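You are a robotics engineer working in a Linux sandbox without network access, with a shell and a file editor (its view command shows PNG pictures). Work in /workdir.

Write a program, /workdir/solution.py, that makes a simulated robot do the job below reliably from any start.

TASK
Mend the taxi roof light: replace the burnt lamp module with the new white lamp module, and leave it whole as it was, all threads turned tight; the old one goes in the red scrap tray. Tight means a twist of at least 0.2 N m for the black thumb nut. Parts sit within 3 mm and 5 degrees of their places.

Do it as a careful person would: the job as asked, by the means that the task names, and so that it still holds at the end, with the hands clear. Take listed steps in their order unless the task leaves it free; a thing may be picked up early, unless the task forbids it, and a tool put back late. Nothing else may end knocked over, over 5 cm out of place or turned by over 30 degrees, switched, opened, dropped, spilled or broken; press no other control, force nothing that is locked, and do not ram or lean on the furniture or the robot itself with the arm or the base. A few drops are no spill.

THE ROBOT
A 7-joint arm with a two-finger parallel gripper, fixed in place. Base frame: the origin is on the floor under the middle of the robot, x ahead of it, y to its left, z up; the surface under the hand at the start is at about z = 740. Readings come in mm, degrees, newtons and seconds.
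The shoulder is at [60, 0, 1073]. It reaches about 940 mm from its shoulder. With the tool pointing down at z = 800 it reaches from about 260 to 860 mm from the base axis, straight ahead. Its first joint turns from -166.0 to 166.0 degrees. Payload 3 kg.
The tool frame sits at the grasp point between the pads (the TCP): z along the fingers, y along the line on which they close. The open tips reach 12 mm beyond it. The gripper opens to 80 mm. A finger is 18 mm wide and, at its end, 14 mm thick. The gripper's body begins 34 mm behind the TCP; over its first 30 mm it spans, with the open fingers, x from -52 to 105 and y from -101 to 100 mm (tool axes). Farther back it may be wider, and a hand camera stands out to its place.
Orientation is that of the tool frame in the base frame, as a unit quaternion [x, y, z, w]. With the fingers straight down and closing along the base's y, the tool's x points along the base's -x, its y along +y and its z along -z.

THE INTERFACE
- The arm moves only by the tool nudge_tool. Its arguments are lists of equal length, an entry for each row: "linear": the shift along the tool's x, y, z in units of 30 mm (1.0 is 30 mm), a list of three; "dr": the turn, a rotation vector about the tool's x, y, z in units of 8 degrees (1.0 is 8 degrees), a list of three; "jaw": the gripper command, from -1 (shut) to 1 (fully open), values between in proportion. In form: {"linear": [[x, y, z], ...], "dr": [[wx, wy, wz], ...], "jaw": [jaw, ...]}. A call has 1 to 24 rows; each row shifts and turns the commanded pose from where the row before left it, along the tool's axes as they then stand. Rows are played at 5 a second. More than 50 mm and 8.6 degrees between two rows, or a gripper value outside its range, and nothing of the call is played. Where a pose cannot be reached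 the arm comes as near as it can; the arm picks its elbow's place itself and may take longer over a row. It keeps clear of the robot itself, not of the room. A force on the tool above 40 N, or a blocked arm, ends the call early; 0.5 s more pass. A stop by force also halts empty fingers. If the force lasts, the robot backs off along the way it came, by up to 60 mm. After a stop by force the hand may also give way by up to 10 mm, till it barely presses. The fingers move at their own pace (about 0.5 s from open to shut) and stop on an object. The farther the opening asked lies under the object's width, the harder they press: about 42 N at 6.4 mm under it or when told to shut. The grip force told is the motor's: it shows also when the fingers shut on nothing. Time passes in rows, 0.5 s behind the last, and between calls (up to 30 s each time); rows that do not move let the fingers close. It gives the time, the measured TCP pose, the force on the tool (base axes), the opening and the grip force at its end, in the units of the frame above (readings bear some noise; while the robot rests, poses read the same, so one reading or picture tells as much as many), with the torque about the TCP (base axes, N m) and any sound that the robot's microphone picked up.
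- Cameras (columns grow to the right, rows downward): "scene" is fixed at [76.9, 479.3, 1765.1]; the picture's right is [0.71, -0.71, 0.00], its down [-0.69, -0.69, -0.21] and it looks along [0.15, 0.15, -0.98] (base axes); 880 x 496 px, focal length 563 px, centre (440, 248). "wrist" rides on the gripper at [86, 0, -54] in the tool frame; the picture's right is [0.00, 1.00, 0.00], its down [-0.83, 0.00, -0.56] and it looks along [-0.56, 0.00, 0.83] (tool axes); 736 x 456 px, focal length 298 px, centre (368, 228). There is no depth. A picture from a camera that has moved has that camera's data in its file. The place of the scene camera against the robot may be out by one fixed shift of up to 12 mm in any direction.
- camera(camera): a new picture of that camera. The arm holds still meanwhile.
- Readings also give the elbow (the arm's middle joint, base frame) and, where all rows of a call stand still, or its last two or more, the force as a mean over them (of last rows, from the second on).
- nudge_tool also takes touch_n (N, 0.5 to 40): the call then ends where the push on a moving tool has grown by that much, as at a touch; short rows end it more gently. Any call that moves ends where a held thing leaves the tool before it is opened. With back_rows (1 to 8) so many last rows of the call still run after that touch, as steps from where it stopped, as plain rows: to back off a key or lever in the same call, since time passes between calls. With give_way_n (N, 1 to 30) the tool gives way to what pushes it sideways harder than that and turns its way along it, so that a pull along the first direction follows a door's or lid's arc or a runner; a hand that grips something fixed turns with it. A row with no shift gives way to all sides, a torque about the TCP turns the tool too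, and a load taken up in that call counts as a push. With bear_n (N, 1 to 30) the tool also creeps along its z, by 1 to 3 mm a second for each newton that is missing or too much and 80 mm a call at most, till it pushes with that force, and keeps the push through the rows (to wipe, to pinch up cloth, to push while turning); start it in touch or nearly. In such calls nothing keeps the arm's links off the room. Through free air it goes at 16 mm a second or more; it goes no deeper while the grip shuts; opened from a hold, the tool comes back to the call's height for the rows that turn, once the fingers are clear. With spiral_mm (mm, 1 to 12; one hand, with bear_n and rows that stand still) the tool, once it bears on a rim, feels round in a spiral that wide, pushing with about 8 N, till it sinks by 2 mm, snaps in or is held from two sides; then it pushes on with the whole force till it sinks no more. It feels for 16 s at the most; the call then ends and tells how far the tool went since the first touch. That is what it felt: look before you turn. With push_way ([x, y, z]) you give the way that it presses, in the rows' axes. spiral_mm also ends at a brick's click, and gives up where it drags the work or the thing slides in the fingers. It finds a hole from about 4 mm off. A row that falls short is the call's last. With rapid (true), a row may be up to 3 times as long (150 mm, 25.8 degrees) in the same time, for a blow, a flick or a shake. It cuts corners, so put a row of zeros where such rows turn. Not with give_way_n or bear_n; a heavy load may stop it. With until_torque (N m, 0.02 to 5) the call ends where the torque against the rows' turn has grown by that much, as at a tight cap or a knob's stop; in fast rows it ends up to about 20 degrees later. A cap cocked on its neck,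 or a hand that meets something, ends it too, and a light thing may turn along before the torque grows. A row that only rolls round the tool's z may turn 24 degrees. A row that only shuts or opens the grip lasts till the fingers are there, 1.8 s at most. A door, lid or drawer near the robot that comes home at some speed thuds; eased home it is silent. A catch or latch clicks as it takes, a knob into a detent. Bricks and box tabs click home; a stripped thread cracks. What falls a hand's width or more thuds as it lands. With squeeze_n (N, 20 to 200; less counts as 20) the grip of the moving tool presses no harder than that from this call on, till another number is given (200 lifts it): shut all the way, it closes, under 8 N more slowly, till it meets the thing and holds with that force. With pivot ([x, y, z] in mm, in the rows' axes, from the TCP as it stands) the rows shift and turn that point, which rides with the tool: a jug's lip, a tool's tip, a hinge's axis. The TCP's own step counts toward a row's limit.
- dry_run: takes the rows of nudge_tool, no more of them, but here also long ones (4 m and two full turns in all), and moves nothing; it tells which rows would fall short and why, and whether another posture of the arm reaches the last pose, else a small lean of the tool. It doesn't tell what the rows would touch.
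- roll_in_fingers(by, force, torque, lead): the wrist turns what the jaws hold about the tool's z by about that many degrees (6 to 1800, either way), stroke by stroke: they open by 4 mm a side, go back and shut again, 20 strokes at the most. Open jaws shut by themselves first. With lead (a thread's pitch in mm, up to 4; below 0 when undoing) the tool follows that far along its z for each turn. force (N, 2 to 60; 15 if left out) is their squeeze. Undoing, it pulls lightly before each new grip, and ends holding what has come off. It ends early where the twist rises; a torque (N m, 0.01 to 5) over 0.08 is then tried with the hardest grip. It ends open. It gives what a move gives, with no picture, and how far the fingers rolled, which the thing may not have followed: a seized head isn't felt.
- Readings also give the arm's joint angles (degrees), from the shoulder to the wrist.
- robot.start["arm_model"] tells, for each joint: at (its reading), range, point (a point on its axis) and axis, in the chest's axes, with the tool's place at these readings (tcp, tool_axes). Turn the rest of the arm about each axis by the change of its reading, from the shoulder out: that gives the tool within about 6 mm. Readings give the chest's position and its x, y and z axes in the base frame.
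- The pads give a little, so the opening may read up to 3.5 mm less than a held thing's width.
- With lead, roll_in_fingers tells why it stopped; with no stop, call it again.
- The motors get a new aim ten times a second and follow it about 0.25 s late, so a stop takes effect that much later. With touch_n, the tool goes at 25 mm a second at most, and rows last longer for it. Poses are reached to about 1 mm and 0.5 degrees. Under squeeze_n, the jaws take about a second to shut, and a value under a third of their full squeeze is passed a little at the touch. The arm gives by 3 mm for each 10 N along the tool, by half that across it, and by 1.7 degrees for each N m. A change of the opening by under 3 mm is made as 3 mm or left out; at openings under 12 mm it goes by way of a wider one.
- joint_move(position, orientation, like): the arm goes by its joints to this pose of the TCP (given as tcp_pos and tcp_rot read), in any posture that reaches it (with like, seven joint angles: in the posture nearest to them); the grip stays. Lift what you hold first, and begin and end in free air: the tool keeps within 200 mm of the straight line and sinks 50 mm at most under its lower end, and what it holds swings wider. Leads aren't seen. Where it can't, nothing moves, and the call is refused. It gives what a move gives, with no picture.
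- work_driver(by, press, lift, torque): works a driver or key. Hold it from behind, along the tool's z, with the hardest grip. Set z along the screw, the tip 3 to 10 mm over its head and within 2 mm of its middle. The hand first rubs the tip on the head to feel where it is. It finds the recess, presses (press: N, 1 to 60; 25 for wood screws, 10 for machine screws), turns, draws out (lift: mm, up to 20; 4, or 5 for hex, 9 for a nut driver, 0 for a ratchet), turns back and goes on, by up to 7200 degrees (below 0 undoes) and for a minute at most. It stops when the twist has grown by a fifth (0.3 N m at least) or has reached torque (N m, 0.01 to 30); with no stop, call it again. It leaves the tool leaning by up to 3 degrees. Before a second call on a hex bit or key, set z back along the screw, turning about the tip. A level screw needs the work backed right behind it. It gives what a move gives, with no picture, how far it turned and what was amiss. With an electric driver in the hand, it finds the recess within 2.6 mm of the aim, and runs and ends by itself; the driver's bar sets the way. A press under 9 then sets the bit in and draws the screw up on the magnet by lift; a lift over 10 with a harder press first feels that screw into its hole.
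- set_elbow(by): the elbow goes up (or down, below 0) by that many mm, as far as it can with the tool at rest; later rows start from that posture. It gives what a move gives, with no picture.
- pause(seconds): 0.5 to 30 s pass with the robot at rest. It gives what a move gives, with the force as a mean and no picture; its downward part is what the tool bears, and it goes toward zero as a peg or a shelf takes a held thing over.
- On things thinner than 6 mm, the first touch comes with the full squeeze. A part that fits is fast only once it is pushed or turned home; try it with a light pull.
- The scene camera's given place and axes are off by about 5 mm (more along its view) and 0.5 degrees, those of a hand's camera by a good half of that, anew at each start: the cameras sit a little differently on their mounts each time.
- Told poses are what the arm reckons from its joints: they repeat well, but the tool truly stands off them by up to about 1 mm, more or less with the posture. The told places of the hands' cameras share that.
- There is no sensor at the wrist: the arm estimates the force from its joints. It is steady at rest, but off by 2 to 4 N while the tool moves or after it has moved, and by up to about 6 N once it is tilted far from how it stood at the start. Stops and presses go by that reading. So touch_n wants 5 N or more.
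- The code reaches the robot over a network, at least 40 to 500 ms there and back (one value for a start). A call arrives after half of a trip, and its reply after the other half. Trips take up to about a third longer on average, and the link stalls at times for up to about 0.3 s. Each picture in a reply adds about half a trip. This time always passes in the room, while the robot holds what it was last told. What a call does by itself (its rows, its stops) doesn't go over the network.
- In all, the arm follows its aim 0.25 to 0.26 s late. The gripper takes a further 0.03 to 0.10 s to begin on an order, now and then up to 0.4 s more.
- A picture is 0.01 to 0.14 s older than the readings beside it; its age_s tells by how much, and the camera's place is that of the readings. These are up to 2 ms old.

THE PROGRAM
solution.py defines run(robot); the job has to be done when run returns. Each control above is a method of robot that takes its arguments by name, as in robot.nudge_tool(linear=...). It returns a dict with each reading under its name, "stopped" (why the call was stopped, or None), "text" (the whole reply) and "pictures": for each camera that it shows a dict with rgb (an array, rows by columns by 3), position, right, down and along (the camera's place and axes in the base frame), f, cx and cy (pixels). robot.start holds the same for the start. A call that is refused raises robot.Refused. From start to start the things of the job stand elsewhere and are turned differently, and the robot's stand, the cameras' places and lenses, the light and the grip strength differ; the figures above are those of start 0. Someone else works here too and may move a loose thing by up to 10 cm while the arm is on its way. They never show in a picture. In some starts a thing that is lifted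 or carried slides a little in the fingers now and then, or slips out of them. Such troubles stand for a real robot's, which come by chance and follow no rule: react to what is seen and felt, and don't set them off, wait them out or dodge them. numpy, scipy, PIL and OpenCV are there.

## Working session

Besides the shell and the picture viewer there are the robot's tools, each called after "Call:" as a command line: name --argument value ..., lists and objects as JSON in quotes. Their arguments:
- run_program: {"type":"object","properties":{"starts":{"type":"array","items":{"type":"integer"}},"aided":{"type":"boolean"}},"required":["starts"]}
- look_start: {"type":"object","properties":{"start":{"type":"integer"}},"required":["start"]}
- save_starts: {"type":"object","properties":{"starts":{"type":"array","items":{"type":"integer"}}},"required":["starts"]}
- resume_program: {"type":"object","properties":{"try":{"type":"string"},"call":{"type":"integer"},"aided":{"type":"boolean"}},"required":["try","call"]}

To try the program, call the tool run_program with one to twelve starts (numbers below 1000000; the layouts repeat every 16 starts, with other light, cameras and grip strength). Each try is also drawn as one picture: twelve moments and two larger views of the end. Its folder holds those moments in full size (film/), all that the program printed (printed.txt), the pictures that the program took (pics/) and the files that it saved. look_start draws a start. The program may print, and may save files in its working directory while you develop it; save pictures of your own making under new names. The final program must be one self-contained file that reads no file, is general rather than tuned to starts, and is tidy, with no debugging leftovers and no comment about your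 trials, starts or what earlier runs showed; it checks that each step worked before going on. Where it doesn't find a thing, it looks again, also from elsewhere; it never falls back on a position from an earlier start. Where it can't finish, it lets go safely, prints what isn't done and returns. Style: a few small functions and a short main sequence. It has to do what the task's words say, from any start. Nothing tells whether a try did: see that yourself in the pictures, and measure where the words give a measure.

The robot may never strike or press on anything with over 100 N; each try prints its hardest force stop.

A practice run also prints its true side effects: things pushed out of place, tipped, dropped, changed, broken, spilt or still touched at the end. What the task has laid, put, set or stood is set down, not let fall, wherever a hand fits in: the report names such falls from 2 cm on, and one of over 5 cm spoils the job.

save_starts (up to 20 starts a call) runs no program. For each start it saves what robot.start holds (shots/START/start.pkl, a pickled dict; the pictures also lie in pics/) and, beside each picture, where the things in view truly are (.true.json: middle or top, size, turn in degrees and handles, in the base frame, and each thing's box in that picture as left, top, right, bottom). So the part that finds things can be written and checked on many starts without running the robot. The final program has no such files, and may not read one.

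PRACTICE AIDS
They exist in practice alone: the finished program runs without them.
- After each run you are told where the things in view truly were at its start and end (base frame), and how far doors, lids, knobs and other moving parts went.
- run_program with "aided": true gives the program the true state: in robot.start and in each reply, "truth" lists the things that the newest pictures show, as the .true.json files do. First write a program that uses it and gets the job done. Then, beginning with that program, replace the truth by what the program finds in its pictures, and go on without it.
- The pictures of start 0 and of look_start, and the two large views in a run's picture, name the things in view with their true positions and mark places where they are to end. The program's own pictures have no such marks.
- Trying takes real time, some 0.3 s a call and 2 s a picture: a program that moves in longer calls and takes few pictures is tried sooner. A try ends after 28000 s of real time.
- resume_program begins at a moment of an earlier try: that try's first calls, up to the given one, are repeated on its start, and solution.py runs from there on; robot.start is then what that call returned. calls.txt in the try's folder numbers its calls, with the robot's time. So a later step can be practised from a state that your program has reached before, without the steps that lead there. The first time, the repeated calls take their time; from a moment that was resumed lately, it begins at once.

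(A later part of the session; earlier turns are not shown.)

```bash
cd /workdir; cat dev/p4.py dev/p5.py
```

```text
# ---------------------------------------------------------------- moving

SHOULDER = np.array([60.0, 0.0, 1073.0])
WRIST_MIDDLE, WRIST_RANGE = 225.0, 164.0      # tool yaw, counted from the arm's direction


def azimuth(point):
    return np.degrees(np.arctan2(point[1] - SHOULDER[1], point[0] - SHOULDER[0]))


def wrist_turn(tool):
    """How far the last joint stands from the middle of its range."""
    return wrap(yaw_of(tool) - azimuth(place_of(tool)) - WRIST_MIDDLE)


def side_lean(tool):
    """The sine of the tool's lean along the line on which the jaws close."""
    return -tool[2, 1]


def inward_lean(tool):
    """The sine of the angle by which the fingers point back at the robot."""
    return -tool[:3, 2] @ pose(yaw=azimuth(place_of(tool)))[:3, 0]


def turn_left(tool):
    """How much farther the wrist could surely turn at this pose of the tool."""
    return WRIST_RANGE - abs(wrist_turn(tool)) - 50 * abs(side_lean(tool))


def reach_left(tool):
    """How much farther the arm could stretch at this pose of the tool."""
    x, y, z = local(tool, SHOULDER)
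    return 719.0 - np.hypot(z + 207.0, np.hypot(x, y) - 88.0)


def nearer(tool, by):
    """The tool's pose, drawn toward the robot."""
    return shifted(tool, *-by * pose(yaw=azimuth(place_of(tool)))[:2, 0])


def route(start, goal, step):
    """Poses along the straight line as far as the arm reaches, turning the way that keeps the wrist off its stops."""
    def numbers(tool):
        _, pitch, roll = Rotation.from_matrix(tool[:3, :3]).as_euler("ZYX", degrees=True)
        return np.array([*place_of(tool), azimuth(place_of(tool)) + WRIST_MIDDLE + wrist_turn(tool), pitch, roll % 360])

    a, b = numbers(start), numbers(goal)
    count = int(max(np.linalg.norm((b - a)[:3]) / step, abs(b - a)[3:].sum() / 8)) + 1
    first, *between, last = (pose(*row) for row in np.linspace(a, b, count + 1))
    return [first, *(nearer(tool, 1.2 * max(3 - reach_left(tool), 0)) for tool in between), last]


class Arm:
    def __init__(self, robot):
        self.robot, self.reading = robot, robot.start
        self.aim, self.opening = self.at, 80.0
        self.gripped, self.sounds = 0.0, ""

    @property
    def at(self):
        tool = pose(*self.reading["tcp_pos"])
        tool[:3, :3] = Rotation.from_quat(self.reading["tcp_rot"]).as_matrix()
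        return tool

    @property
    def width(self):
        return self.reading["gripper_width"]

    @property
    def holding(self):
        return self.opening == 0 and self.width > 10

    def play(self, rows, **options):
        """Play rows of (step in the tool frame, opening). False if they were stopped."""
        for first in range(0, len(rows), 24):
            steps, openings = zip(*rows[first:first + 24])
            self.reading = self.robot.nudge_tool(linear=[(place_of(step) / 30).tolist() for step in steps],
                                                 dr=[(turn_of(step) / 8).tolist() for step in steps],
                                                 jaw=[opening / 40 - 1 for opening in openings], **options)
            self.opening = openings[-1]
            self.sounds += str(self.reading.get("heard", ""))
            if self.reading["stopped"] or "out of reach" in self.reading["text"]:
                return False
        return True

    def move(self, goal, step=35.0, trust=1.0, **options):
        """Go straight to a pose. With less trust in the reading, less of the last move's scatter is passed on."""
        poses = route(trust * self.at + (1 - trust) * self.aim, goal, step)
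        self.aim = goal
        return self.play([(relative(a, b), self.opening) for a, b in zip(poses, poses[1:])], **options)

    def rise(self, by, step=10.0, **options):
        return self.move(shifted(self.at, z=by), step, **options)

    def settle(self, goal, within=0.25):
        """Take out what the joints' friction has left of the way to a nearby goal."""
        for _ in range(5):
            if max(apart(self.at, goal)) > within:
                self.move(goal, 5)

    def jaws(self, opening, squeeze=200):
        self.play([(np.eye(4), opening)], squeeze_n=squeeze)
        self.gripped = self.width


# ---------------------------------------------------------------- the bench and what is on it

CEILING = TABLE + 180                         # the hand is over everything at this height
SLIDE = 2.8                                   # jaws that close by this much are losing their hold
CELL = 5.0                                    # the table is mapped in square cells
CELLS = np.stack(np.meshgrid(*[np.arange(-1200, 1200, CELL)] * 2, [TABLE], indexing="ij"), axis=-1)[:, :, 0]


class Part:
    """A thing of the job. It lies by itself, or rides on a holder: the light's base or the arm."""

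    def __init__(self, name, shape, colour, period=180, grip_height=0.0, width=0.0):
        self.name, self.shape, self.colour, self.period = name, shape, colour, period
        self.grip, self.width = tool_pose((0, 0, grip_height), 0), width
        self.grip_period = 360 if shape is HOOD else period
        self.holder = self.offset = None

    @property
    def at(self):
        return self.holder.at @ self.offset if self.holder else self.offset

    def put(self, at, holder=None):
        self.holder, self.offset = holder, relative(holder.at, at) if holder else at


class Table:
    """Where the table is bare, and how far it is to other things that lie or stand on it."""

    def __init__(self, wrist_views, scene_views, parts):
        bare = np.zeros(CELLS.shape[:2], bool)
        for view in wrist_views:
            steep = np.linalg.norm(CELLS - place_of(view.camera), axis=-1) < 2.2 * (view.camera[2, 3] - TABLE)
            bare |= steep & view.sample(large_patches(view.colours["table"], 0.1), CELLS)
        bare = large_patches(bare, 1)
        outline = cv2.convexHull(np.argwhere(bare)[:, ::-1].astype(np.int32))
        top = cv2.fillConvexPoly(np.zeros(bare.shape), outline, 1) > 0
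        for part in parts:
            bare |= top & (abs(local(part.at, CELLS)) < part.shape.corners.max(axis=0) + 35).all(axis=-1)
        other = ndimage.binary_opening(ndimage.binary_erosion(top, iterations=3) & ~bare)
        white = np.all([view.sample(view.colours["white"], CELLS) for view in scene_views], axis=0)
        sheets = ndimage.binary_opening(ndimage.binary_closing(white & other, iterations=6), np.ones((7, 7)))
        leaflets = ndimage.binary_dilation(sheets, iterations=8, mask=other)
        self.gaps = [CELL * ndimage.distance_transform_edt(free) for free in (bare, ~other, ~leaflets)]

    def gaps_at(self, points):
        cells = np.round((points - CELLS[0, 0])[:, :2] / CELL).astype(int).clip(0, len(CELLS) - 1)
        return [gaps[tuple(cells.T)] for gaps in self.gaps]

    def support(self, points):
        """How much bare table there is around all of the points."""
        return self.gaps_at(points)[0].min()

    def clearance(self, points):
        _, low, tall = self.gaps_at(points)
        heights = points[:, 2] - TABLE
        return min(np.maximum(low, heights - 35).min(), (tall + 0.2 * heights * (tall > 0)).min())


def easiest(options, strains, slack=0.0):
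    """The option whose strains add up to the least, then those within `slack` of it."""
    rated, limit = [], np.inf
    for option in options:
        total = 0.0
        for strain in strains(option):
            total += max(strain, 0.0)
            if total >= limit:
                break
        else:
            rated.append((total, option))
            limit = min(limit, total + slack)
    if not rated:
        raise Trouble("it is out of the arm's reach")
    return [option for total, option in sorted(rated, key=lambda pair: pair[0]) if total <= limit]


def hand_points(tool, opening):
    fingers = [shape.cloud + (0, side * opening / 2, 0) for side, shape in FINGERS.items()]
    return apply(tool, np.vstack([HAND, *fingers]))


class Bench:
    def __init__(self, robot):
        self.robot, self.arm = robot, Arm(robot)
        self.mount = np.eye(4)
        self.table = None
        self.base = Part("light's base", BASE, "dark")
        self.hood = Part("hood", HOOD, "yellow", grip_height=51, width=46)
        self.nuts = [Part("thumb nut", NUT, "dark", period=36, grip_height=17, width=26.5) for _ in STUDS]
        self.new = Part("new module", MODULE, "white", grip_height=16, width=17.5)
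        self.old = Part("burnt module", MODULE, "dark", grip_height=16, width=17.5)
        self.tray = Part("scrap tray", TRAY, "red")
        self.light = [self.base, self.hood, *self.nuts]
        self.seats = {self.hood: pose(z=DECK), **{nut: pose(x, 0, DECK + TAB) for nut, x in zip(self.nuts, STUDS)}}
        self.home = self.astray = None

    @property
    def parts(self):
        return [part for part in (*self.light, self.new, self.old, self.tray) if part.offset is not None]

    @property
    def held(self):
        return next((part for part in self.parts if part.holder is self.arm), None)

    def riders(self, part):
        return [rider for rider in self.light if rider.holder is part]

    def seat(self, part):
        return self.base.at @ self.seats[part]

    def view(self, camera="wrist"):
        screens = {part: (part.shape, part.at) for part in self.parts}
        for side, shape in FINGERS.items():
            screens[side] = shape, self.arm.at @ pose(y=side * (self.arm.width / 2 - 2))
        picture = self.robot.camera(camera=camera)["pictures"][camera]
        return View(picture, self.mount if camera == "wrist" else np.eye(4), screens)

    def clearance(self, points, apart_from=()):
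        gaps = [part.shape.distance(part.at, points) for part in self.parts
                if part not in apart_from and part.holder is not self.arm]
        return min([*gaps, self.table.clearance(points) if self.table else np.inf])

    def strains(self, tool, opening, apart_from=(), spare_reach=40.0):
        """By how much a pose of the tool falls short of easy reach and of room around the hand."""
        for margin, wanted in ((reach_left(tool), spare_reach), (turn_left(tool), 15)):
            yield wanted - margin if margin > 3 else np.inf
        yield 300 * (inward_lean(tool) - 0.5)
        points = hand_points(tool, opening)
        yield 20 * (TABLE + 5 - points[:len(HAND), 2].min())
        yield 20 * (TABLE + 1.5 - points[:, 2].min())
        gap = self.clearance(points, apart_from)
        yield max(5 * (12 - gap), 100 * (4 - gap))

    def travel(self, goal):
        """Go to a pose in free air, at the lowest height that clears everything on the way."""
        arm, held = self.arm, self.held
        load = apply(held.offset, held.shape.cloud) if held else np.empty((0, 3))
        for z in np.arange(min(max(arm.at[2, 3], goal[2, 3]), CEILING), CEILING + 3, 3):
            ends = [shifted(end, z=max(z - end[2, 3], 0)) for end in (arm.at, goal)]
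            swept = [np.vstack([hand_points(tool, arm.width), apply(tool, load)]) for tool in route(*ends, 15)]
            if self.clearance(np.vstack(swept)) > 11:
                break
        for stop in (*ends, goal):
            arrived = max(apart(arm.at, stop)) < 2 or arm.move(stop, 14 if held else 35)
            self.check_grip()
            if not arrived and (arm.reading["stopped"] or stop is not ends[0]):
                raise Trouble("the arm was stopped on its way")

    def check_grip(self):
        """Make sure that a carried part is still held. The hood tapers, so the jaws tell how far it has slid down."""
        arm, held = self.arm, self.held
        if held and not arm.holding:
            raise Trouble(f"the {held.name} slipped out of the fingers")
        if held and arm.width < arm.gripped - SLIDE:
            held.put(shifted(held.at, z=4 * (arm.width - arm.gripped) * (held is self.hood)), arm)
            arm.gripped = arm.width
            raise Trouble(f"the {held.name} slid down in the fingers")

    def view_from(self, tool):
        """Look with the hand's camera from there, or from higher up and nearer if need be."""
        options = [shifted(nearer(tool, back), z=up) for back in range(0, 300, 10) for up in (0, 15, 35)]
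        self.travel(easiest(options, lambda option: self.strains(option, self.arm.width, spare_reach=15))[0])
        return self.view()

    def overview(self, direction, distance=420.0):
        """Look with both cameras, the hand high up."""
        tool = pose(*SHOULDER, direction) @ tool_pose((np.clip(distance, 420, 760), 0, -20), 180)
        return [self.view_from(tool), self.view("scene")]

    def overview_of(self, point, turn=0.0, back=0.0):
        return self.overview(azimuth(point) + turn, np.linalg.norm((point - SHOULDER)[:2]) - back)


# ---------------------------------------------------------------- finding and measuring

def spot(bench, part, views, foot=TABLE):
    """The best sighting of a part that is near its last place and is no other part; None if there is none."""
    others = [other for other in bench.parts if part not in (other, other.holder)]
    seen = [(score, at) for view in views for score, at in sightings(view, part, foot)
            if (part.offset is None or apart(part.at, at)[0] < 160)
            and all(other.shape.distance(other.at, apply(at, [part.shape.middle])) > 6 for other in others)]
    score, at = max(seen, key=lambda sighting: sighting[0], default=(0, None))
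    if score < 0.45:
        return None
    return at if part.offset is None else aligned(at, yaw_of(part.at), part.period)


def search(bench, part, around, views=(), foot=TABLE):
    """Find a part in the given views, or else by looking around."""
    at = spot(bench, part, views, foot)
    for turn, back in ((0, 130), (0, 0), (-15, 0), (15, 0), (30, 200), (-30, 200)):
        if at is None:
            at = spot(bench, part, bench.overview_of(around, turn, back), foot)
    if at is None:
        raise Trouble(f"the {part.name} is nowhere to be seen")
    return at


def find_light(bench, around, views=()):
    """Find the closed light by its hood. The base's x axis is taken the way that suits the wrist."""
    hood = search(bench, bench.hood, around, views, TABLE + DECK)
    yaw = azimuth(place_of(hood)) + WRIST_MIDDLE if bench.base.offset is None else yaw_of(bench.base.at)
    bench.base.put(aligned(shifted(hood, z=-DECK), yaw, 180))


def calibrate(bench):
    """Find how the hand's camera really sits, by looking at the light from all round."""
    base = bench.base
    end = min((place_of(nut.at) for nut in bench.nuts), key=lambda point: np.linalg.norm(point - SHOULDER))
    views = [bench.view_from(tool_pose(end + (0, 0, height), azimuth(end) + WRIST_MIDDLE + turn))
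             for turn, height in ((-45, 200), (-110, 110), (20, 110), (90, 110))] + close_views(bench, base)
    at, share = fit(base, base.at, views, LYING, (24, 16, 10, 6, 4, 3, 2, 2), bench.riders(base), (3, 3, 4, 0.4, 0.4, 0.4))
    if share < 0.8:
        raise Trouble("the light could not be measured")
    base.put(at)
    bench.mount = relative(views[0].told, views[0].camera)


def survey(bench):
    scene = bench.view("scene")
    middle = scene.at_height(scene.centre, TABLE)
    views = [view for turn in (20, -25) for view in bench.overview(azimuth(middle) + turn)]
    find_light(bench, middle, views)
    for part in bench.light[1:]:
        part.put(bench.seat(part), bench.base)
    middle = place_of(bench.base.at)
    views += bench.overview_of(middle)
    find_light(bench, middle, views[::2])
    for part in (bench.tray, bench.new):
        part.put(search(bench, part, middle, views))
    bench.table = Table(views[::2], views[1:4:2], bench.parts)
    calibrate(bench)
    bench.home = bench.base.at


def close_views(bench, part, yaw=0.0):
    """Look at both ends of a long part, or from right above a small one."""
    if part in (bench.base, bench.hood):
        return [bench.view_from(part.at @ tool_pose((x, 0, 150), 0)) for x in (-160, 110)]
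    return [bench.view_from(tool_pose(place_of(part.at) + (0, 0, 110 if part is bench.tray else 85), yaw))]


def measure(bench, part, yaw=0.0):
    """Take a close look at a part on the table; find it again if it has been moved."""
    around = [pose(*point) for point in circle(12, 0, sides=6)[1:]]
    part.put(on_table(part.at))
    for _ in range(3):
        views = close_views(bench, part, yaw)
        at, share = best_fit(part, views, LYING, around, bench.riders(part))
        if share > (0.5 if part is bench.tray else 0.7):
            part.put(at)
            return views
        if bench.hood.holder is part:
            find_light(bench, place_of(part.at))
        else:
            part.put(search(bench, part, place_of(part.at), views))
    raise Trouble(f"the {part.name} could not be measured")


def confirm(bench, part, view):
    """Make sure that the part is still about where it was. Returns its pose as this view has it."""
    at, share = fit(part, part.at, [view], (3, 3, 1, 3, 0, 0), riders=bench.riders(part))
    if share < 0.4 or max(apart(at, part.at)) > 5:
        raise Trouble(f"the {part.name} is no longer where it was")
    return at


def review(bench):
    """See whether the loose things still lie where they were. The scene camera is the less exact one."""
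    wrist, scene = bench.overview_of(place_of(bench.base.at))
    for part in bench.parts:
        if part.holder is None and part is not bench.base:
            at, doubt = spot(bench, part, [wrist]), 6
            if at is None:
                at, doubt = spot(bench, part, [scene]), 28
            if at is not None and apart(at, part.at)[0] > doubt:
                part.put(at)
```

```bash
cd /workdir; sed -n 1,380p dev/p6.py
```

```text
# ---------------------------------------------------------------- handling parts

# The tool's pose, the same in the held part's frame, and the least tilt with which the part can then be set down.
Grip = namedtuple("Grip", "tool hold width oddness tilted", defaults=[0, pose()])


def far_grips(part):
    """Grips on a module with more reach: by its sides or ends, leaning, off its middle or askew."""
    for lean, turn, off, skew in itertools.product((0, 10, -10, 18, -18, 24, -24, 32, 40), range(0, 360, 90), (0, 1), (0, -18, 18)):
        width, spare = (45.5, 8) if turn % 180 else (part.width, 16)
        pinch = pose(yaw=turn) @ pose(-np.sign(lean) * off * spare, 0, 12)
        hand = tool_pose((0, 0, 0), 0, lean) @ pose(z=-7)
        yield Grip(part.at @ pinch @ pose(yaw=skew) @ hand, pinch @ hand, width, 1 + abs(lean) / 5 + 8 * off + abs(skew))


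def grips(bench, part, any_way=True, apart_from=()):
    """The easiest grips on a part where it lies."""
    holds = [pose(yaw=turn) @ part.grip for turn in range(0, 360, part.grip_period)]
    options = [Grip(part.at @ hold, hold, part.width) for hold in holds]
    if any_way and part.shape is MODULE:
        options += far_grips(part)

    def strains(grip):
        yield grip.oddness + abs(wrist_turn(grip.tool)) / 1000
        yield from bench.strains(grip.tool, grip.width + 16, [part, *apart_from], spare_reach=20)

    return easiest(options, strains, slack=4)


def lose(bench, part):
    """Note that a part has to be looked for and put on a free place before the job goes on."""
    part.put(on_table(part.at))
    bench.astray = part


def approach(bench, part, tool, opening):
    """Bring the open fingers down around a part, after a last look that it is still there."""
    arm = bench.arm
    arm.jaws(opening)
    bench.travel(tool @ pose(z=-38))
    confirm(bench, part.holder or part, bench.view())
    if not arm.move(tool, 5, touch_n=14):
        raise Trouble("the fingers met something on their way down")
    arm.settle(tool)


def shut(bench, part, width, squeeze=200):
    arm = bench.arm
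    arm.jaws(0, squeeze)
    if arm.reading["stopped"] or abs(arm.width - width) > 3:
        raise Trouble(f"the jaws did not get hold of the {part.name}")


def lift(bench, part, by=25.0):
    """Raise a part that the jaws have just shut on. If it starts to slide out, put it straight back."""
    arm = bench.arm
    part.put(part.at, arm)
    lifted = arm.rise(by, 6)
    if arm.holding and (not lifted or arm.width < arm.gripped - SLIDE):
        arm.rise(-by, 3, touch_n=12)
        arm.jaws(min(arm.gripped + 14, 80))
        raise Trouble(f"the {part.name} could not be lifted")
    bench.check_grip()


def pick(bench, part, any_way=False):
    """Take a part from the table, after a fresh look at it."""
    measure(bench, part, yaw_of(grips(bench, part)[0].tool))
    grip = grips(bench, part, any_way)[0]
    if part is not bench.hood and HOOD.distance(bench.hood.at, hand_points(grip.tool, grip.width)) < 2:
        lose(bench, part)
        raise Trouble(f"the {part.name} lies too near the hood")
    approach(bench, part, grip.tool, grip.width + 20)
    shut(bench, part, grip.width)
    part.put(aligned(grip.tool @ np.linalg.inv(grip.hold), yaw_of(grip.tool), part.grip_period))
    lift(bench, part)


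def check_hold(bench, part, view):
    """Measure how the part sits in the fingers now. False if that cannot be seen."""
    bench.check_grip()
    freedom = (0 if part is bench.hood else 3, 1, 3, 15 if part.shape is NUT else 0.3, 5, 0)
    slides = [pose(x, 0, z, 0, pitch) for pitch in (0, -10, 10) for x, z in ((0, -3), (0, -7), (0, 4), (-4, 0), (4, 0))]
    at, share = best_fit(part, [view], freedom, slides)
    if share > 0.65:
        part.put(at, bench.arm)
    return share > 0.65


def tool_for(part, target):
    """The pose of the tool that brings a held part to the target."""
    return target @ np.linalg.inv(part.offset)


def lower(bench, part, target, entry=0.0):
    """Lower a held part to its target, lined up from `entry` above it on. Returns how far above it stopped."""
    arm, tool = bench.arm, tool_for(part, target)
    stages = (9, 1), (6, 1), (4, 0.5), (2.5, 0.35)
    if all(arm.move(shifted(tool, z=entry + height), 5, trust, touch_n=14) for height, trust in stages):
        arm.move(shifted(tool, z=-2), 1.2, 0.25, touch_n=12)
    bench.check_grip()
    return arm.at[2, 3] - tool[2, 3]


def line_up(bench, part):
    """Hold a part over its seat and measure both in one picture, as far as they show."""
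    bench.travel(shifted(tool_for(part, bench.seat(part)), z=46 if part.shape is NUT else 30))
    view = bench.view()
    if part.shape is NUT:
        confirm(bench, bench.base, view)
    if part.shape is MODULE:
        bench.base.put(confirm(bench, bench.base, view))
    if not check_hold(bench, part, view):
        raise Trouble(f"the {part.name} sits badly in the fingers")
    if part.shape is NUT:
        part.put(part.at @ pose(yaw=yaw_of(bench.arm.at) - yaw_of(part.at)), bench.arm)


def insert(bench, part, entry, play, raised=0.0):
    """Lower a held part into its seat. Where it meets the rim, look again and try a little aside."""
    for asides in ([(0, 0, 0)], [(0, 0, 0), *circle(play, 0, sides=4)[1:]], circle(2 * play, 0, sides=8)[1:]):
        line_up(bench, part)
        if any(lower(bench, part, bench.seat(part) @ pose(x, y, raised), entry) < 3 for x, y, _ in asides):
            return
    raise Trouble(f"the {part.name} did not go into its place")


def drawn_back(tool, share=1.0):
    """Where a tool that leans sideways is clear of what it has let go, or that share of the way."""
    return shifted(tool, *share * 85 * side_lean(tool) * tool[:2, 1])


def release(bench, part, at, holder=None):
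    """Let go and rise. A part that stands on an edge is drawn over its tipping point while the grip loosens."""
    arm, wide = bench.arm, min(bench.arm.width + 14, 80)
    if abs(side_lean(arm.at)) > 0.4:
        step = relative(arm.at, drawn_back(arm.at, 1 / 24))
        arm.play([(step, opening) for opening in [0] * 3 + [arm.width + 3.5] * 7 + [wide] * 14])
    arm.jaws(wide)
    part.put(at, holder)
    arm.rise(40)


def free_spot(bench, part, keep_clear, rest=pose()):
    """The nearest bare place for a part that the hand can reach and that leaves the given room free."""
    grip = np.linalg.inv(part.offset) if part is bench.held else part.grip
    here, yaw = place_of(part.at), yaw_of(part.at)
    turns = {turn: pose(yaw=yaw + turn) for turn in range(-180, 180, 10 if part is bench.hood else 30)}
    places = CELLS[::3, ::3][bench.table.gaps[0][::3, ::3] > 35]
    places = places[np.linalg.norm((places - SHOULDER)[:, :2], axis=1) < (760 if tilt_of(rest) < 1 else 700)]
    options = sorted((distance + abs(turn), turn, index)
                     for index, distance in enumerate(np.linalg.norm(places - here, axis=1)) for turn in turns)
    margin = 15 if part is bench.hood else 30
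    bulk = np.unique(np.vstack([part.shape.cloud, apply(rest, part.shape.cloud)]), axis=0)

    def strains(option):
        effort, turn, index = option
        yield effort / 50
        at = turns[turn].copy()
        at[:3, 3] = places[index]
        points = apply(at, bulk)
        yield 5 * (margin - bench.table.support(points))
        yield from (5 * (15 - gap) for gap in room_left(part, at, keep_clear))
        yield 5 * (margin - bench.clearance(points, [part]))
        tool = at @ rest @ grip
        yield from bench.strains(tool, part.width + 30, [part])
        for later in (drawn_back(tool), aligned(at, azimuth(places[index]) + WRIST_MIDDLE, part.grip_period) @ part.grip):
            if max(apart(tool, later)) > 10:
                yield from bench.strains(later, part.width + 18, [part])

    _, turn, index = easiest(options, strains)[0]
    return shifted(turns[turn], *places[index])


def work_room(bench):
    """The room that the hand needs while the hood is off: for each errand, the ways of doing it."""
    errands = [[bench.base.at @ pose(x, 0, DECK) @ bench.new.grip] for x in SOCKETS]
    if bench.old.holder is not bench.tray:
        errands.append([at @ bench.old.grip for at in tray_places(bench, [bench.hood])])
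    fetches = grips(bench, bench.new, apart_from=[bench.hood])
    errands.append([grip.tool for grip in fetches if fetches[0].oddness or not grip.oddness])
    return [[hand_points(tool, 60) for tool in ways] for ways in errands]


def room_left(part, at, errands):
    """For each errand, how far a part that lay there would be from the best way of doing it."""
    return (max(part.shape.distance(at, way) for way in ways) for ways in errands)


def set_down(bench, part, target, holder=None):
    short = lower(bench, part, target)
    release(bench, part, target, holder)
    if short > 6:
        lose(bench, part)
        raise Trouble(f"the {part.name} met something on its way down")


def park(bench, part, rest=pose()):
    """Set a held part down on the table, out of the way of the work; tilted as `rest` says."""
    level, keep_clear = tilt_of(rest) < 1, []
    if level and part in bench.light and bench.new.holder is None:
        keep_clear = work_room(bench)
        if part is not bench.hood:
            keep_clear.append([apply(free_spot(bench, bench.hood, keep_clear), HOOD.cloud * (1.1, 1.5, 1))])
    target = free_spot(bench, part, keep_clear, rest) @ rest
    bench.travel(shifted(tool_for(part, target), z=20))
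    if level:
        check_hold(bench, part, bench.view())
    set_down(bench, part, target)


# ---------------------------------------------------------------- the light as a whole

def working_place(bench):
    """The nearest place for the light where the hand can turn both nuts."""
    start = bench.base.at
    shifts = range(-180, 181, 15)
    options = sorted((np.linalg.norm([x, y, 4 * turn]), x, y, turn) for x in shifts for y in shifts for turn in range(-24, 25, 8))

    def strains(option):
        effort, x, y, turn = option
        yield effort / 30 + 10 * (effort > 0)
        tools = [start @ pose(x, y, 0, turn) @ bench.seats[nut] @ pose(yaw=roll) @ nut.grip
                 for nut in bench.nuts for roll in (-STROKE, STROKE)]
        yield from (30 - reach_left(tool) for tool in tools)
        for share, margin in ((1, 30), (0.66, 10), (0.33, 10)) if effort else ():
            points = apply(start @ pose(share * x, share * y, 0, share * turn), BASE.cloud)
            yield 20 * (10 - bench.table.support(points))
            yield 200 * (1 - bench.clearance(points, bench.light) / margin)
        for tool in tools:
            yield from bench.strains(tool, 36, bench.light, spare_reach=35)

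    _, x, y, turn = easiest(options, strains)[0]
    return start @ pose(x, y, 0, turn)


def slide_light(bench, goal):
    """Take the closed light by its hood and slide it over the table, bearing part of its weight."""
    arm, hood = bench.arm, bench.hood
    approach(bench, hood, hood.at @ hood.grip, 70)
    shut(bench, hood, hood.width)
    arm.rise(6, 2)
    grip = relative(bench.base.at, arm.at)
    arm.move(goal @ grip, 6)
    bench.base.put(on_table(arm.at @ np.linalg.inv(grip)))
    arm.rise(-6, 2)
    arm.jaws(70)
    arm.rise(40)


def move_light(bench, goal):
    for _ in range(3):
        measure(bench, bench.base)
        distance, angle = apart(bench.base.at, goal)
        if distance < 3 and angle < 2:
            return
        slide_light(bench, goal)
    raise Trouble("the light did not slide to its place")


def bring_light_near(bench):
    move_light(bench, working_place(bench))


def return_light(bench):
    move_light(bench, bench.home)


# ---------------------------------------------------------------- the thumb nuts

STROKE = 21.0                    # the hand can roll this far either way beside the hood
THREAD = 6.0                     # the length of thread that holds, at 1 mm a turn
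FIRM_TWIST = 0.35                # N m
STROKES_A_TURN = 10              # each stroke takes the ten-sided nut on by one side


def over_nut(bench, nut, roll=0.0):
    """The tool's pose for turning a nut, at one height that suits the whole thread and clears the hood."""
    return bench.seat(nut) @ pose(z=5, yaw=roll) @ nut.grip


def turns_undone(bench, nut):
    return relative(bench.seat(nut), nut.at)[2, 3]


def spin(bench, nut, turns):
    """Turn a free-running nut stroke by stroke: up by that many turns, or down if they are negative."""
    arm, rest, way = bench.arm, np.eye(4), np.sign(turns)
    forth, back = pose(yaw=-way * STROKE), pose(yaw=way * STROKE)
    stroke = [(rest, 19), (forth, 19), (forth, 19), (rest, 33), (back, 33), (back, 33)]
    for _ in range(round(abs(turns) * STROKES_A_TURN / 4)):
        if not (arm.move(over_nut(bench, nut, -way * STROKE)) and arm.play(stroke * 4)):
            raise Trouble("the hand was stopped while turning a nut")
        raised = np.clip(turns_undone(bench, nut) + way * 4 / STROKES_A_TURN, 0, THREAD)
        nut.put(shifted(bench.seat(nut), z=raised), bench.base)


def measure_stud(bench, nut):
    """Measure the base, going most by the view from above this nut's stud, and how high the nut stands on it."""
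    base = bench.base
    view = measure(bench, base)[bench.nuts.index(nut)]
    base.put(fit(base, base.at, [view], (0.5, 0.5, 0, 0, 0, 0), (3, 2))[0])
    if nut.holder is base:
        at, share = best_fit(nut, [view], (0, 0, 4, 15, 0, 0), [pose(z=z, yaw=18) for z in (0, -5, 5)])
        if share > 0.65:
            nut.put(at, base)
        elif turns_undone(bench, nut) > THREAD - 1:
            lose(bench, nut)
            raise Trouble("a nut has come off its stud")


def reach_for_nut(bench, nut):
    measure_stud(bench, nut)
    approach(bench, nut, over_nut(bench, nut), 36)


def comes_off(bench, nut):
    """Pull lightly at the nut. If the thread still holds it, let go again."""
    arm = bench.arm
    arm.move(over_nut(bench, nut, STROKE - 3))
    shut(bench, nut, nut.width)
    hold = relative(arm.at, bench.seat(nut) @ pose(z=THREAD, yaw=STROKE - 3))
    height, force = arm.at[2, 3], arm.reading["ft_force"][2]
    arm.rise(5, 2)
    if arm.at[2, 3] - height > 3.5 and force - arm.reading["ft_force"][2] < 5:
        nut.put(arm.at @ hold)
        return True
    arm.rise(-5, 2)
    arm.jaws(33)
    return False


def remove_nut(bench, nut):
    if nut.holder is bench.base:
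        review(bench)
        reach_for_nut(bench, nut)
        spin(bench, nut, THREAD - turns_undone(bench, nut))
        for _ in range(10):
            spin(bench, nut, 0.4)
            if comes_off(bench, nut):
                break
        else:
            raise Trouble("a nut does not come off its stud")
        lift(bench, nut, 15)
        park(bench, nut)


def firm_stroke(bench, nut):
    """One slow stroke with the hardest grip. True if the twist got firm and the jaws rode over the nut's corners."""
    arm, widths, twists = bench.arm, [], []
    arm.move(over_nut(bench, nut, STROKE))
    shut(bench, nut, nut.width)
    for _ in range(10):
        widths.append(arm.width)
        arm.play([(pose(yaw=STROKE / 5), 0)])
        twists.append(arm.reading["wrist_torque"][2])
    widths.append(arm.width)
    arm.jaws(34)
    return np.ptp(twists) > FIRM_TWIST and max(widths - np.minimum.accumulate(widths)) > 0.55


def tighten(bench, nut):
    firm = 0
    for _ in range(24):
        firm += firm_stroke(bench, nut)
        if firm == 2:
            return True
    return False


def refit_nut(bench, nut):
    if nut.holder is not bench.base:
        measure_stud(bench, nut)
        pick(bench, nut)
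        insert(bench, nut, entry=7, play=1.3, raised=THREAD)
        release(bench, nut, shifted(bench.seat(nut), z=THREAD), bench.base)
    reach_for_nut(bench, nut)
    spin(bench, nut, -max(turns_undone(bench, nut), 0))
```

```bash
cd /workdir; sed -n 380,720p dev/p6.py; cat dev/dbg.py; cat dev/x6.py; cat dev/ed.py
```

```text
    spin(bench, nut, -max(turns_undone(bench, nut), 0))
    tight = tighten(bench, nut)
    bench.arm.rise(40)
    measure_stud(bench, nut)
    if turns_undone(bench, nut) > 1.5:
        remove_nut(bench, nut)
        raise Trouble("a nut did not run down its thread")
    if not tight:
        raise Trouble("a nut did not get tight")


# ---------------------------------------------------------------- the hood and the modules

def remove_hood(bench):
    hood = bench.hood
    if hood.holder is bench.base:
        review(bench)
        measure(bench, bench.base)
        approach(bench, hood, hood.at @ hood.grip, 64)
        shut(bench, hood, hood.width)
        lift(bench, hood)
        park(bench, hood)


def make_room(bench):
    """Park the hood anew if things have been moved so that it is in the way."""
    hood = bench.hood
    review(bench)
    measure(bench, hood)
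    if min(room_left(hood, hood.at, work_room(bench))) < 3:
        pick(bench, hood)
        park(bench, hood)


def work_on_socket(bench, x, module):
    """From now on this is the socket to be filled; the given module was last in it."""
    bench.seats[bench.new] = pose(x, 0, DECK)
    bench.base.shape = base_shape(set(SOCKETS) - {x})
    module.put(bench.seat(bench.new), bench.base)


def find_burnt(bench):
    """The burnt module is the dark one of the three."""
    views = measure(bench, bench.base)
    brightness = []
    for x in SOCKETS:
        top = apply(bench.base.at, cloud((x - 20, -6, DECK + 15), (x + 20, 6, DECK + 15), 3))
        brightness.append(np.median(views[-1].sample(views[-1].image[..., 1], top)))
    darkest, second, _ = np.argsort(brightness)
    if brightness[darkest] > 0.7 * brightness[second]:
        raise Trouble("no module looks burnt")
    work_on_socket(bench, SOCKETS[darkest], bench.old)


def tray_places(bench, apart_from=()):
    options = [(np.hypot(x, y), bench.tray.at @ pose(x, y, 4, turn))
               for x in (0, -15, 15) for y in (0, -25, 25) for turn in range(0, 360, 90)]

    def strains(option):
        tool = option[1] @ bench.old.grip
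        yield option[0] / 5 + abs(wrist_turn(tool)) / 1000
        yield from bench.strains(tool, 32, [bench.tray, *apart_from], spare_reach=20)

    return [at for _, at in easiest(options, strains, slack=6)]


def lay_in_tray(bench, rest=pose()):
    old, target = bench.old, tray_places(bench)[0] @ rest
    bench.travel(shifted(tool_for(old, target), z=45))
    view = bench.view()
    confirm(bench, bench.tray, view)
    check_hold(bench, old, view)
    set_down(bench, old, target, bench.tray)


def scrap_burnt(bench):
    old = bench.old
    if old.holder is bench.tray:
        return
    make_room(bench)
    measure(bench, bench.tray, yaw_of(tray_places(bench)[0]))
    if old.holder is bench.base:
        measure(bench, bench.base)
        approach(bench, old, old.at @ old.grip, 32)
        shut(bench, old, old.width)
        lift(bench, old)
    else:
        pick(bench, old, any_way=True)
    lay_in_tray(bench)


def press_home(bench, part):
    """Push till the module clicks in."""
    arm = bench.arm
    arm.rise(-13, 1, touch_n=26)
    if not arm.sounds:
        raise Trouble(f"the {part.name} did not click in")


def fit_new(bench):
    new = bench.new
    make_room(bench)
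    measure(bench, new, yaw_of(grips(bench, new)[0].tool))
    if grips(bench, new)[0].oddness:
        pick(bench, new, any_way=True)
        park(bench, new)
    measure(bench, bench.base)
    pick(bench, new)
    bench.arm.sounds = ""
    insert(bench, new, entry=RIM, play=0.8)
    press_home(bench, new)
    release(bench, new, bench.seat(new), bench.base)


def check_modules(bench):
    """Make sure that a module sits square in each socket. One that does not is fitted again like the new one."""
    views = measure(bench, bench.base)
    for view in views:
        del view.screens[bench.base]
    for x in SOCKETS:
        seat = bench.base.at @ pose(x, 0, DECK)
        at, share = fit(bench.new, seat, views, (2, 2, 2, 3, 3, 10))
        if share < 0.6 or max(apart(seat, at)) > 7:
            work_on_socket(bench, x, bench.new)
            lose(bench, bench.new)
            raise Trouble("a module is out of its socket")


def refit_hood(bench):
    hood = bench.hood
    if bench.new.holder is not bench.base:
        fit_new(bench)
    check_modules(bench)
    pick(bench, hood)
    insert(bench, hood, entry=18, play=1.5)
    release(bench, hood, bench.seat(hood), bench.base)


# ---------------------------------------------------------------- parts that have fallen

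WAYS_TO_LIE = {HOOD: ((0, 17, 42, 75, 98, 122, 180), 4),       # rolls, and the step in yaw to try them at
               NUT: ((0, 46, 90, 180), 30),
               MODULE: ((0, 90, 180), 15)}


def likely_poses(bench, part, views):
    """Resting poses near the part's last place that lie on its colour and whose outlines lie near edges."""
    shape, steps = part.shape, np.arange(-240, 241, 4)
    places = place_of(on_table(part.at)) + list(itertools.product(steps, steps, (0, 16)))
    places = places[bench.table.gaps_at(places)[0] > 0]
    cores = places + 0.8 * shape.middle
    coloured = [view.sample(closed(view.colours[part.colour], 61 if shape is HOOD else 15), cores) for view in views]
    seen = [view.sees(cores, view.screens) for view in views]
    places = places[np.sum(seen * np.where(coloured, 1, -3), axis=0) > 0]
    nearness = [np.exp(-ndimage.distance_transform_edt(cv2.Canny(np.uint8(15 * np.sqrt(view.image)), 20, 40) == 0) / 4)
                for view in views]
    rolls, yaw_step = WAYS_TO_LIE[shape]
    for roll in rolls:
        rated = []
        for yaw in range(0, 360 if roll % 180 else part.period, yaw_step):
            rest = shape.lying(pose(yaw=yaw, roll=roll))
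            scores = np.zeros(len(places))
            for view, near in zip(views, nearness):
                outline = shape.points[shape.outline(shifted(rest, *place_of(part.at)), place_of(view.camera))]
                scores += view.sample(near, places[:, None] + apply(rest, outline[::len(outline) // 50 + 1])).mean(axis=1)
            rated += [(scores[k], shifted(rest, *places[k])) for k in np.argsort(-scores)[:4]]
        yield from (at for _, at in sorted(rated, key=lambda pair: -pair[0])[:16])


def in_tray(bench, part):
    return TRAY.distance(bench.tray.at, apply(part.at, [part.shape.middle])) <= 0


def lookalikes(shape, at):
    """Poses that are easily mistaken for this one."""
    middle, length = pose(*shape.middle), shape.corners[:, 0].max()
    changes = [pose(share * length) for share in (-0.24, -0.16, -0.08, 0, 0.08, 0.16, 0.24)]
    changes += [pose(roll=roll) for roll in (-90, -20, 20, 90, 180)]
    return [at @ middle @ change @ np.linalg.inv(middle) for change in changes]


def fit_fallen(part, guesses, views):
    """The best of the poses that the guesses lead to, with its merit."""
    def rated(guess):
        at, share = fit(part, guess, views, (10, 10, 10, 20, 20, 20), (12, 8, 5, 3, 2))
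        corners = apply(at, part.shape.corners)
        sunk = TABLE - corners[:, 2].min()
        unseen = np.mean([~view.sees(corners, view.screens) for view in views])
        return at, share - max(sunk - 2, 0) / 10 - max(unseen - 0.5, 0) - tilt_of(at) / 1500

    return max(map(rated, guesses), key=lambda result: result[1])


def find_fallen(bench, part):
    """Find how a fallen part lies, from three sides: first from high up, then from near. It may have pushed the base."""
    yaw = yaw_of(part.at)
    bench.arm.jaws(80)
    for height in (240, 200 if part is bench.hood else 125):
        over = place_of(on_table(part.at)) + (0, 0, height)
        views = [bench.view_from(tool_pose(over, azimuth(over) + WRIST_MIDDLE + turn) @ pose(height / 4 - 15))
                 for turn in (-110, 0, 110)]
        for view in views:
            del view.screens[part], view.screens[bench.tray]
        at, merit = fit_fallen(part, [part.at, *likely_poses(bench, part, views)], views)
        at, merit = fit_fallen(part, lookalikes(part.shape, at), views)
        if merit > 0.42:
            part.put(aligned(at, yaw, 180) if part is bench.hood else at)
    if merit < (0.42 if part is bench.old and in_tray(bench, part) else 0.55):
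        raise Trouble(f"the fallen {part.name} is nowhere to be seen")
    for view in views:
        view.screens[part] = part.shape, part.at
    at, share = best_fit(bench.base, views, LYING, [pose(y=y) for y in (-20, 20, -40, 40)], bench.riders(bench.base))
    if share > 0.7:
        bench.base.put(at)


def hood_grips(hood):
    """Grips on a hood however it lies: by its sides, where the jaws may turn it a little, or by its top and rim."""
    for side, turn in itertools.product((-1, 1), (0, 180)):
        hand, usual = tool_pose((0, 0, 0), turn), pose(yaw=turn) @ hood.grip
        for skew in (0, 10, 20):
            yield Grip(hood.at @ usual @ pose(roll=side * skew), usual, hood.width, skew)
        for hold, width, roll in ((pose(0, 23.7 * side, 35, roll=-90 * side), 69.5, 42), (pose(z=12, roll=180), 55.5, 140)):
            yield Grip(hood.at @ hold @ hand, hold @ hand, width, tilted=pose(roll=side * roll))


def small_grips(part):
    """Grips on a nut or module however it lies: by its sides or ends, leaning any way, or by its top and bottom."""
    turns, offs, height = (range(0, 360, 18), [0], 11.5) if part.shape is NUT else (range(0, 360, 90), [0, -1, 1], 8)
    for turn, off, back in itertools.product(turns, offs, (7, 10)):
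        width, spare = (45.5, 7) if part.shape is MODULE and turn % 180 else (part.width, 17)
        pinch, oddness = pose(yaw=turn) @ pose(off * spare), back + 10 * abs(off)
        for lean in range(-180, 180, 4):
            hold, last = (pinch @ tool_pose((0, 0, height), 0, angle) @ pose(z=-back) for angle in (lean, np.clip(lean, -26, 44)))
            yield Grip(part.at @ hold, hold, width, oddness, last @ np.linalg.inv(hold))
        for flip in (0, 180):
            hold = pinch @ pose(z=8.3, roll=90) @ tool_pose((0, 0, back), flip)
            yield Grip(part.at @ hold, hold, 16, oddness, tool_pose((0, 0, 0), 0) @ np.linalg.inv(hold))


def take_fallen(bench, part):
    """Take a fallen part as it lies, gently at first. Returns how to set it down so that it rocks toward upright."""
    def opening(grip):
        return 80 if part is bench.hood else grip.width + 12

    def strains(grip):
        yield np.inf if tilt_of(grip.tool) < 130 else grip.oddness + tilt_of(grip.tilted) * (part is not bench.old)
        yield (180 - tilt_of(grip.tool)) / 15 + (180 - tilt_of(grip.hold)) / 20 + 20 * abs(side_lean(grip.tool))
        yield from bench.strains(grip.tool, opening(grip), [part], spare_reach=20)

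    grip = easiest(hood_grips(part) if part is bench.hood else small_grips(part), strains)[0]
    approach(bench, part, grip.tool, opening(grip))
    for squeeze in (20, 200):
        shut(bench, part, grip.width, squeeze)
    part.put(grip.tool @ np.linalg.inv(grip.hold))
    lift(bench, part)
    return shifted(part.shape.resting(grip.tilted), z=1.5)


def hanging(part):
    """How a held part rests if it is set down with the fingers straight down."""
    return part.shape.lying(tool_pose((0, 0, 0), 0) @ part.offset)


def recover(bench):
    """Get a fallen part upright onto a free place, or the burnt module into the tray."""
    part = bench.astray
    for handled in range(6):
        find_fallen(bench, part)
        if part is bench.old and in_tray(bench, part):
            part.put(part.at, bench.tray)
        elif part is bench.old:
            measure(bench, bench.tray, yaw_of(tray_places(bench)[0]))
            take_fallen(bench, part)
            lay_in_tray(bench, hanging(part))
        elif not handled or max(apart(part.at, on_table(part.at))) > 6:
            park(bench, part, take_fallen(bench, part))
            continue
        bench.astray = None
        return
    raise Trouble(f"the {part.name} could not be stood up")


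# ---------------------------------------------------------------- the job

def let_go(bench):
    """Set down what the hand holds, a fallen part the way it hangs, and draw the hand back."""
    arm, held = bench.arm, bench.held
    if held and arm.holding:
        arm.rise(25, 6)
        bench.check_grip()
        park(bench, held, hanging(held) if bench.astray else pose())
        return
    if held:
        lose(bench, held)
    arm.jaws(min(arm.width + 14, 80))
    arm.move(arm.at @ pose(z=-40), 10)


def give_up(bench):
    """Empty the hand: on a free place if that can be done, or else gently on what is below."""
    if not attempt(bench, let_go):
        bench.arm.rise(TABLE - bench.arm.at[2, 3], 3, touch_n=10)
        bench.arm.jaws(80)
        bench.arm.rise(60)


def attempt(bench, step, *parts):
    """Do a step, beginning it again if something goes wrong. True if it got done."""
    for tried in range(8):
        try:
            if tried:
                let_go(bench)
            if tried and bench.astray:
                recover(bench)
            step(bench, *parts)
            return True
        except (Trouble, bench.robot.Refused) as trouble:
            print(f"{step.__name__}: {trouble}")
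    return False


def withdraw(bench):
    bench.overview(azimuth(place_of(bench.base.at)))


def run(robot):
    bench = Bench(robot)
    steps = [(survey,), (bring_light_near,), *((remove_nut, nut) for nut in bench.nuts), (remove_hood,),
             (find_burnt,), (scrap_burnt,), (fit_new,),
             (refit_hood,), *((refit_nut, nut) for nut in bench.nuts), (return_light,), (withdraw,)]
    for done, step in enumerate(steps):
        if not attempt(bench, *step):
            give_up(bench)
            print("Not done:", ", ".join(left[0].__name__.replace("_", " ") for left in steps[done:]))
            return
    print("The light is mended.")


# ======== development harness (not part of the final file)
import pickle as _pk, time as _tm, traceback as _tb
np.set_printoptions(precision=2,suppress=True,linewidth=250)
_L=open('log.txt','w'); _S={'n':0,'clock':0,'pic':0,'truth':[],'depth':0}
def six(T): return np.r_[T[:3,3],Rotation.from_matrix(T[:3,:3]).as_euler('ZYX',degrees=True)]
def _log(*a): print(f"{_S['n']:4d} {_S['clock']:6.1f}",' '*_S['depth'],*a,file=_L,flush=True)
class _R:
    def __init__(s,r): s.r=r; s.start=r.start; s.Refused=r.Refused
    def __getattr__(s,name):
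        def call(**kw):
            _S['n']+=1; o=getattr(s.r,name)(**kw); _S['clock']=o.get('clock',_S['clock'])
            if name=='camera':
                _S['pic']+=1; _S['truth']=[t for t in o.get('truth',[]) if 'centre' in t]
            ex={k:v for k,v in o.items() if (k in('stopped','heard','fingers rolled') or 'reach' in k or 'touch' in k or 'lef' in k) and v}
            if ex or name=='roll_in_fingers': _log('  *',name,ex,o.get('tcp_pos'),'F',o.get('ft_force'),'w',o.get('gripper_width'))
            if name=='nudge_tool' and len(kw['jaw'])==1 and kw['jaw'][0]==-1 and abs(kw['dr'][0][2]-STROKE/40)<1e-6: _S.setdefault('tw',[]).append((o['wrist_torque'][2],o['gripper_width']))
            elif _S.get('tw'): _log('  twist',*(' '.join(map(str,c))+' |' for c in zip(*_S.pop('tw'))))
            return o
        return call
def _short(x):
    if isinstance(x,Part): return x.name
    if isinstance(x,np.ndarray) and x.shape==(4,4): return str(six(x))
    if isinstance(x,(float,np.floating)): return f'{x:.2f}'
    if isinstance(x,(int,bool,str,np.bool_)): return str(x)
    return ''
def _trace(name):
    f=globals()[name]
    def g(*a,**k):
        _log(name,*[_short(x) for x in a[1:]]); _S['depth']+=1; t=_tm.process_time()
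        try: r=f(*a,**k)
        except Exception as e:
            if not hasattr(e,'seen'): e.seen=1; _log('!!',name,repr(e),'w',a[0].arm.width)
            raise
        finally: _S['depth']-=1
        if _short(r) or name in('shut','press_home','lift'):
            o=a[0].arm.reading; _log(' =',name,_short(r),o['tcp_pos'],'F',o['ft_force'],'w',o['gripper_width'],o['grip_force'],f'cpu{_tm.process_time()-t:.0f}')
        return r
    g.__name__=name; globals()[name]=g
for _n in 'make_room recover find_fallen take_fallen insert firm_stroke survey calibrate search measure review pick shut lift check_hold lower release free_spot park working_place slide_light bring_light_near return_light spin comes_off remove_nut tighten refit_nut remove_hood refit_hood find_burnt scrap_burnt press_home fit_new let_go withdraw inspect pull_out recover_fallen'.split():
    if _n in globals(): _trace(_n)
_fit=fit
_TN={"light's base":'base','hood':'hood','thumb nut':'nut','new module':'white','burnt module':'burnt','scrap tray':'tray'}
def fit(part,guess,views,freedom,searches=(8,5,3,2),*a,**k):
    at,q=_fit(part,guess,views,freedom,searches,*a,**k)
    if searches!=(4,3,2) and not freedom[5]:
        c=apply(at,part.shape.middle); T=[t for t in _S['truth'] if _TN[part.name] in t['name']]; e=''
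        if T: t=min(T,key=lambda t:np.linalg.norm(t['centre']-c)); e=f"truth-est {(t['centre']-c).round(1)} {wrap(t['yaw']-yaw_of(at),part.period):.1f} tilt {t['tilt']}"
        _log(' fit',part.name,f'{q:.2f}','d',six(relative(guess,at)),'v',[getattr(v,'k',0) for v in views],e)
        _F.append((_S['n'],part.name,at,[getattr(v,'k',0) for v in views]))
    return at,q
_V={};_F=[]
_view=Bench.view
def _v(self,camera='wrist'):
    v=_view(self,camera); v.k=_S['n']
    _V[v.k]=dict(cam=v.camera,f=v.focal,c=v.centre,kind=camera,pic=_S['pic'],truth=_S['truth'],tool=self.arm.at,screens=[(getattr(p,'name',p),s[1]) for p,s in v.screens.items()]); return v
Bench.view=_v
_run=run
def run(robot):
    try: _run(_R(robot))
    finally:
        _pk.dump((_V,_F),open('views.pkl','wb')); _log('cpu',_tm.process_time())
if 'confirm' in globals():
    _confirm=confirm
    def confirm(bench,part,view):
        _log('confirm',part.name)
        return _confirm(bench,part,view)

_ff=find_fallen
def find_fallen(bench,part):
    g=part.at
    try: _ff(bench,part)
    finally:
        c=apply(part.at,part.shape.middle); ks=list(_V)[-6:]; T=[t for k in ks for t in _V[k]['truth'] if _TN[part.name] in t['name']]
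        t=min(T,key=lambda t:np.linalg.norm(t['centre']-c),default=None); _F.append((_S['n'],'fallen '+part.name,g,ks))
        _log(' FALLEN',part.name,c.round(),'tilt',round(tilt_of(part.at)),'truth',t and ((t['centre']-c).round(),t['tilt']))

# injected loss of grip while moving
_rng=np.random.default_rng(int(_tm.time()*1e6)%2**31); _D={'want':False,'when':None}; _lift=lift; _play=Arm.play
def lift(bench,part,*a):
    if _D['want'] and not bench.astray:
        _D['want']=False; _D['b']=bench; _D['p0']=place_of(bench.arm.at).copy(); _D['rows']=0
        if part is bench.hood:
            d=_rng.uniform(3,90); seat=place_of(bench.seat(part))[:2]; out=part.holder is bench.base
            _D['when']=lambda t:(np.linalg.norm(t[:2,3]-seat)>d)==out and t[2,3]>828
        else:
            n=_rng.integers(2,16); _D['when']=lambda t:_D['rows']>=n
    _lift(bench,part,*a)
def _pl(self,rows,**o):
    if not(_D['when'] and _D['b'].held) or o or rows[-1][1]:
        if o: _D['when']=None
        return _play(self,rows,**o)
    t=self.at
    for k,(s,_) in enumerate(rows):
        t=t@s; _D['rows']+=1
        if _D['when'](t): break
    else: return _play(self,rows)
    _D['when']=None; _log('DROP',_D['b'].held.name,six(t),'rel',six(relative(_D['b'].base.at,t))[:4]); rows=list(rows)+[(np.eye(4),0)]*max(k+8-len(rows),0)
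    ok=_play(self,[(s,self.gripped+3.5 if k<=i<k+5 else 0) for i,(s,_) in enumerate(rows[:k+8])]); self.opening=0
    _log(' after drop w',self.width,self.reading['ft_force'])
    if not self.holding: self.reading['stopped']='left'
    return ok and self.holding and (len(rows)<=k+8 or _play(self,rows[k+8:]))
Arm.play=_pl
def _state(bench):
    bench.view('scene'); _log('STATE',[(t['name'][:6],local(bench.base.at,t['centre']).round().tolist(),t['tilt']) for t in _S['truth'] if 'module' in t['name']])
def _run(robot):
    bench=Bench(robot); n0,n1=bench.nuts
    steps=[(0,survey),(0,bring_light_near),(0,remove_nut,n0),(0,remove_nut,n1),(1,remove_hood),(0,find_burnt),(.6,scrap_burnt),(.6,fit_new),(1,refit_hood),(1,remove_hood),(1,refit_hood),(.5,refit_nut,n0),(.5,refit_nut,n1),(0,return_light),(0,withdraw)]
    for p,*step in steps:
        _D['want']=_rng.random()<p
        ok=attempt(bench,*step)
        if p: _state(bench)
        if not ok: give_up(bench); print('FAILED',step[0].__name__); return
    print('done')
import re
def sub(f,a,b):
    f='/workdir/dev/'+f+'.py'; s=open(f).read(); assert s.count(a)==1,(s.count(a),a); open(f,'w').write(s.replace(a,b))
def fn(f,name,new):
    """replace a def/class (any indentation) by new text; empty text removes it"""
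    f='/workdir/dev/'+f+'.py'; L=open(f).read().split('\n')
    i=[k for k,l in enumerate(L) if re.match(r'\s*(def|class) '+name+r'\b',l)]; assert len(i)==1,(name,i); i=i[0]
    ind=len(L[i])-len(L[i].lstrip()); j=i+1
    while j<len(L) and (not L[j].strip() or len(L[j])-len(L[j].lstrip())>ind): j+=1
    if new.strip():
        while not L[j-1].strip(): j-=1
    open(f,'w').write('\n'.join(L[:i]+(new.strip('\n').split('\n') if new.strip() else [])+L[j:]))
```

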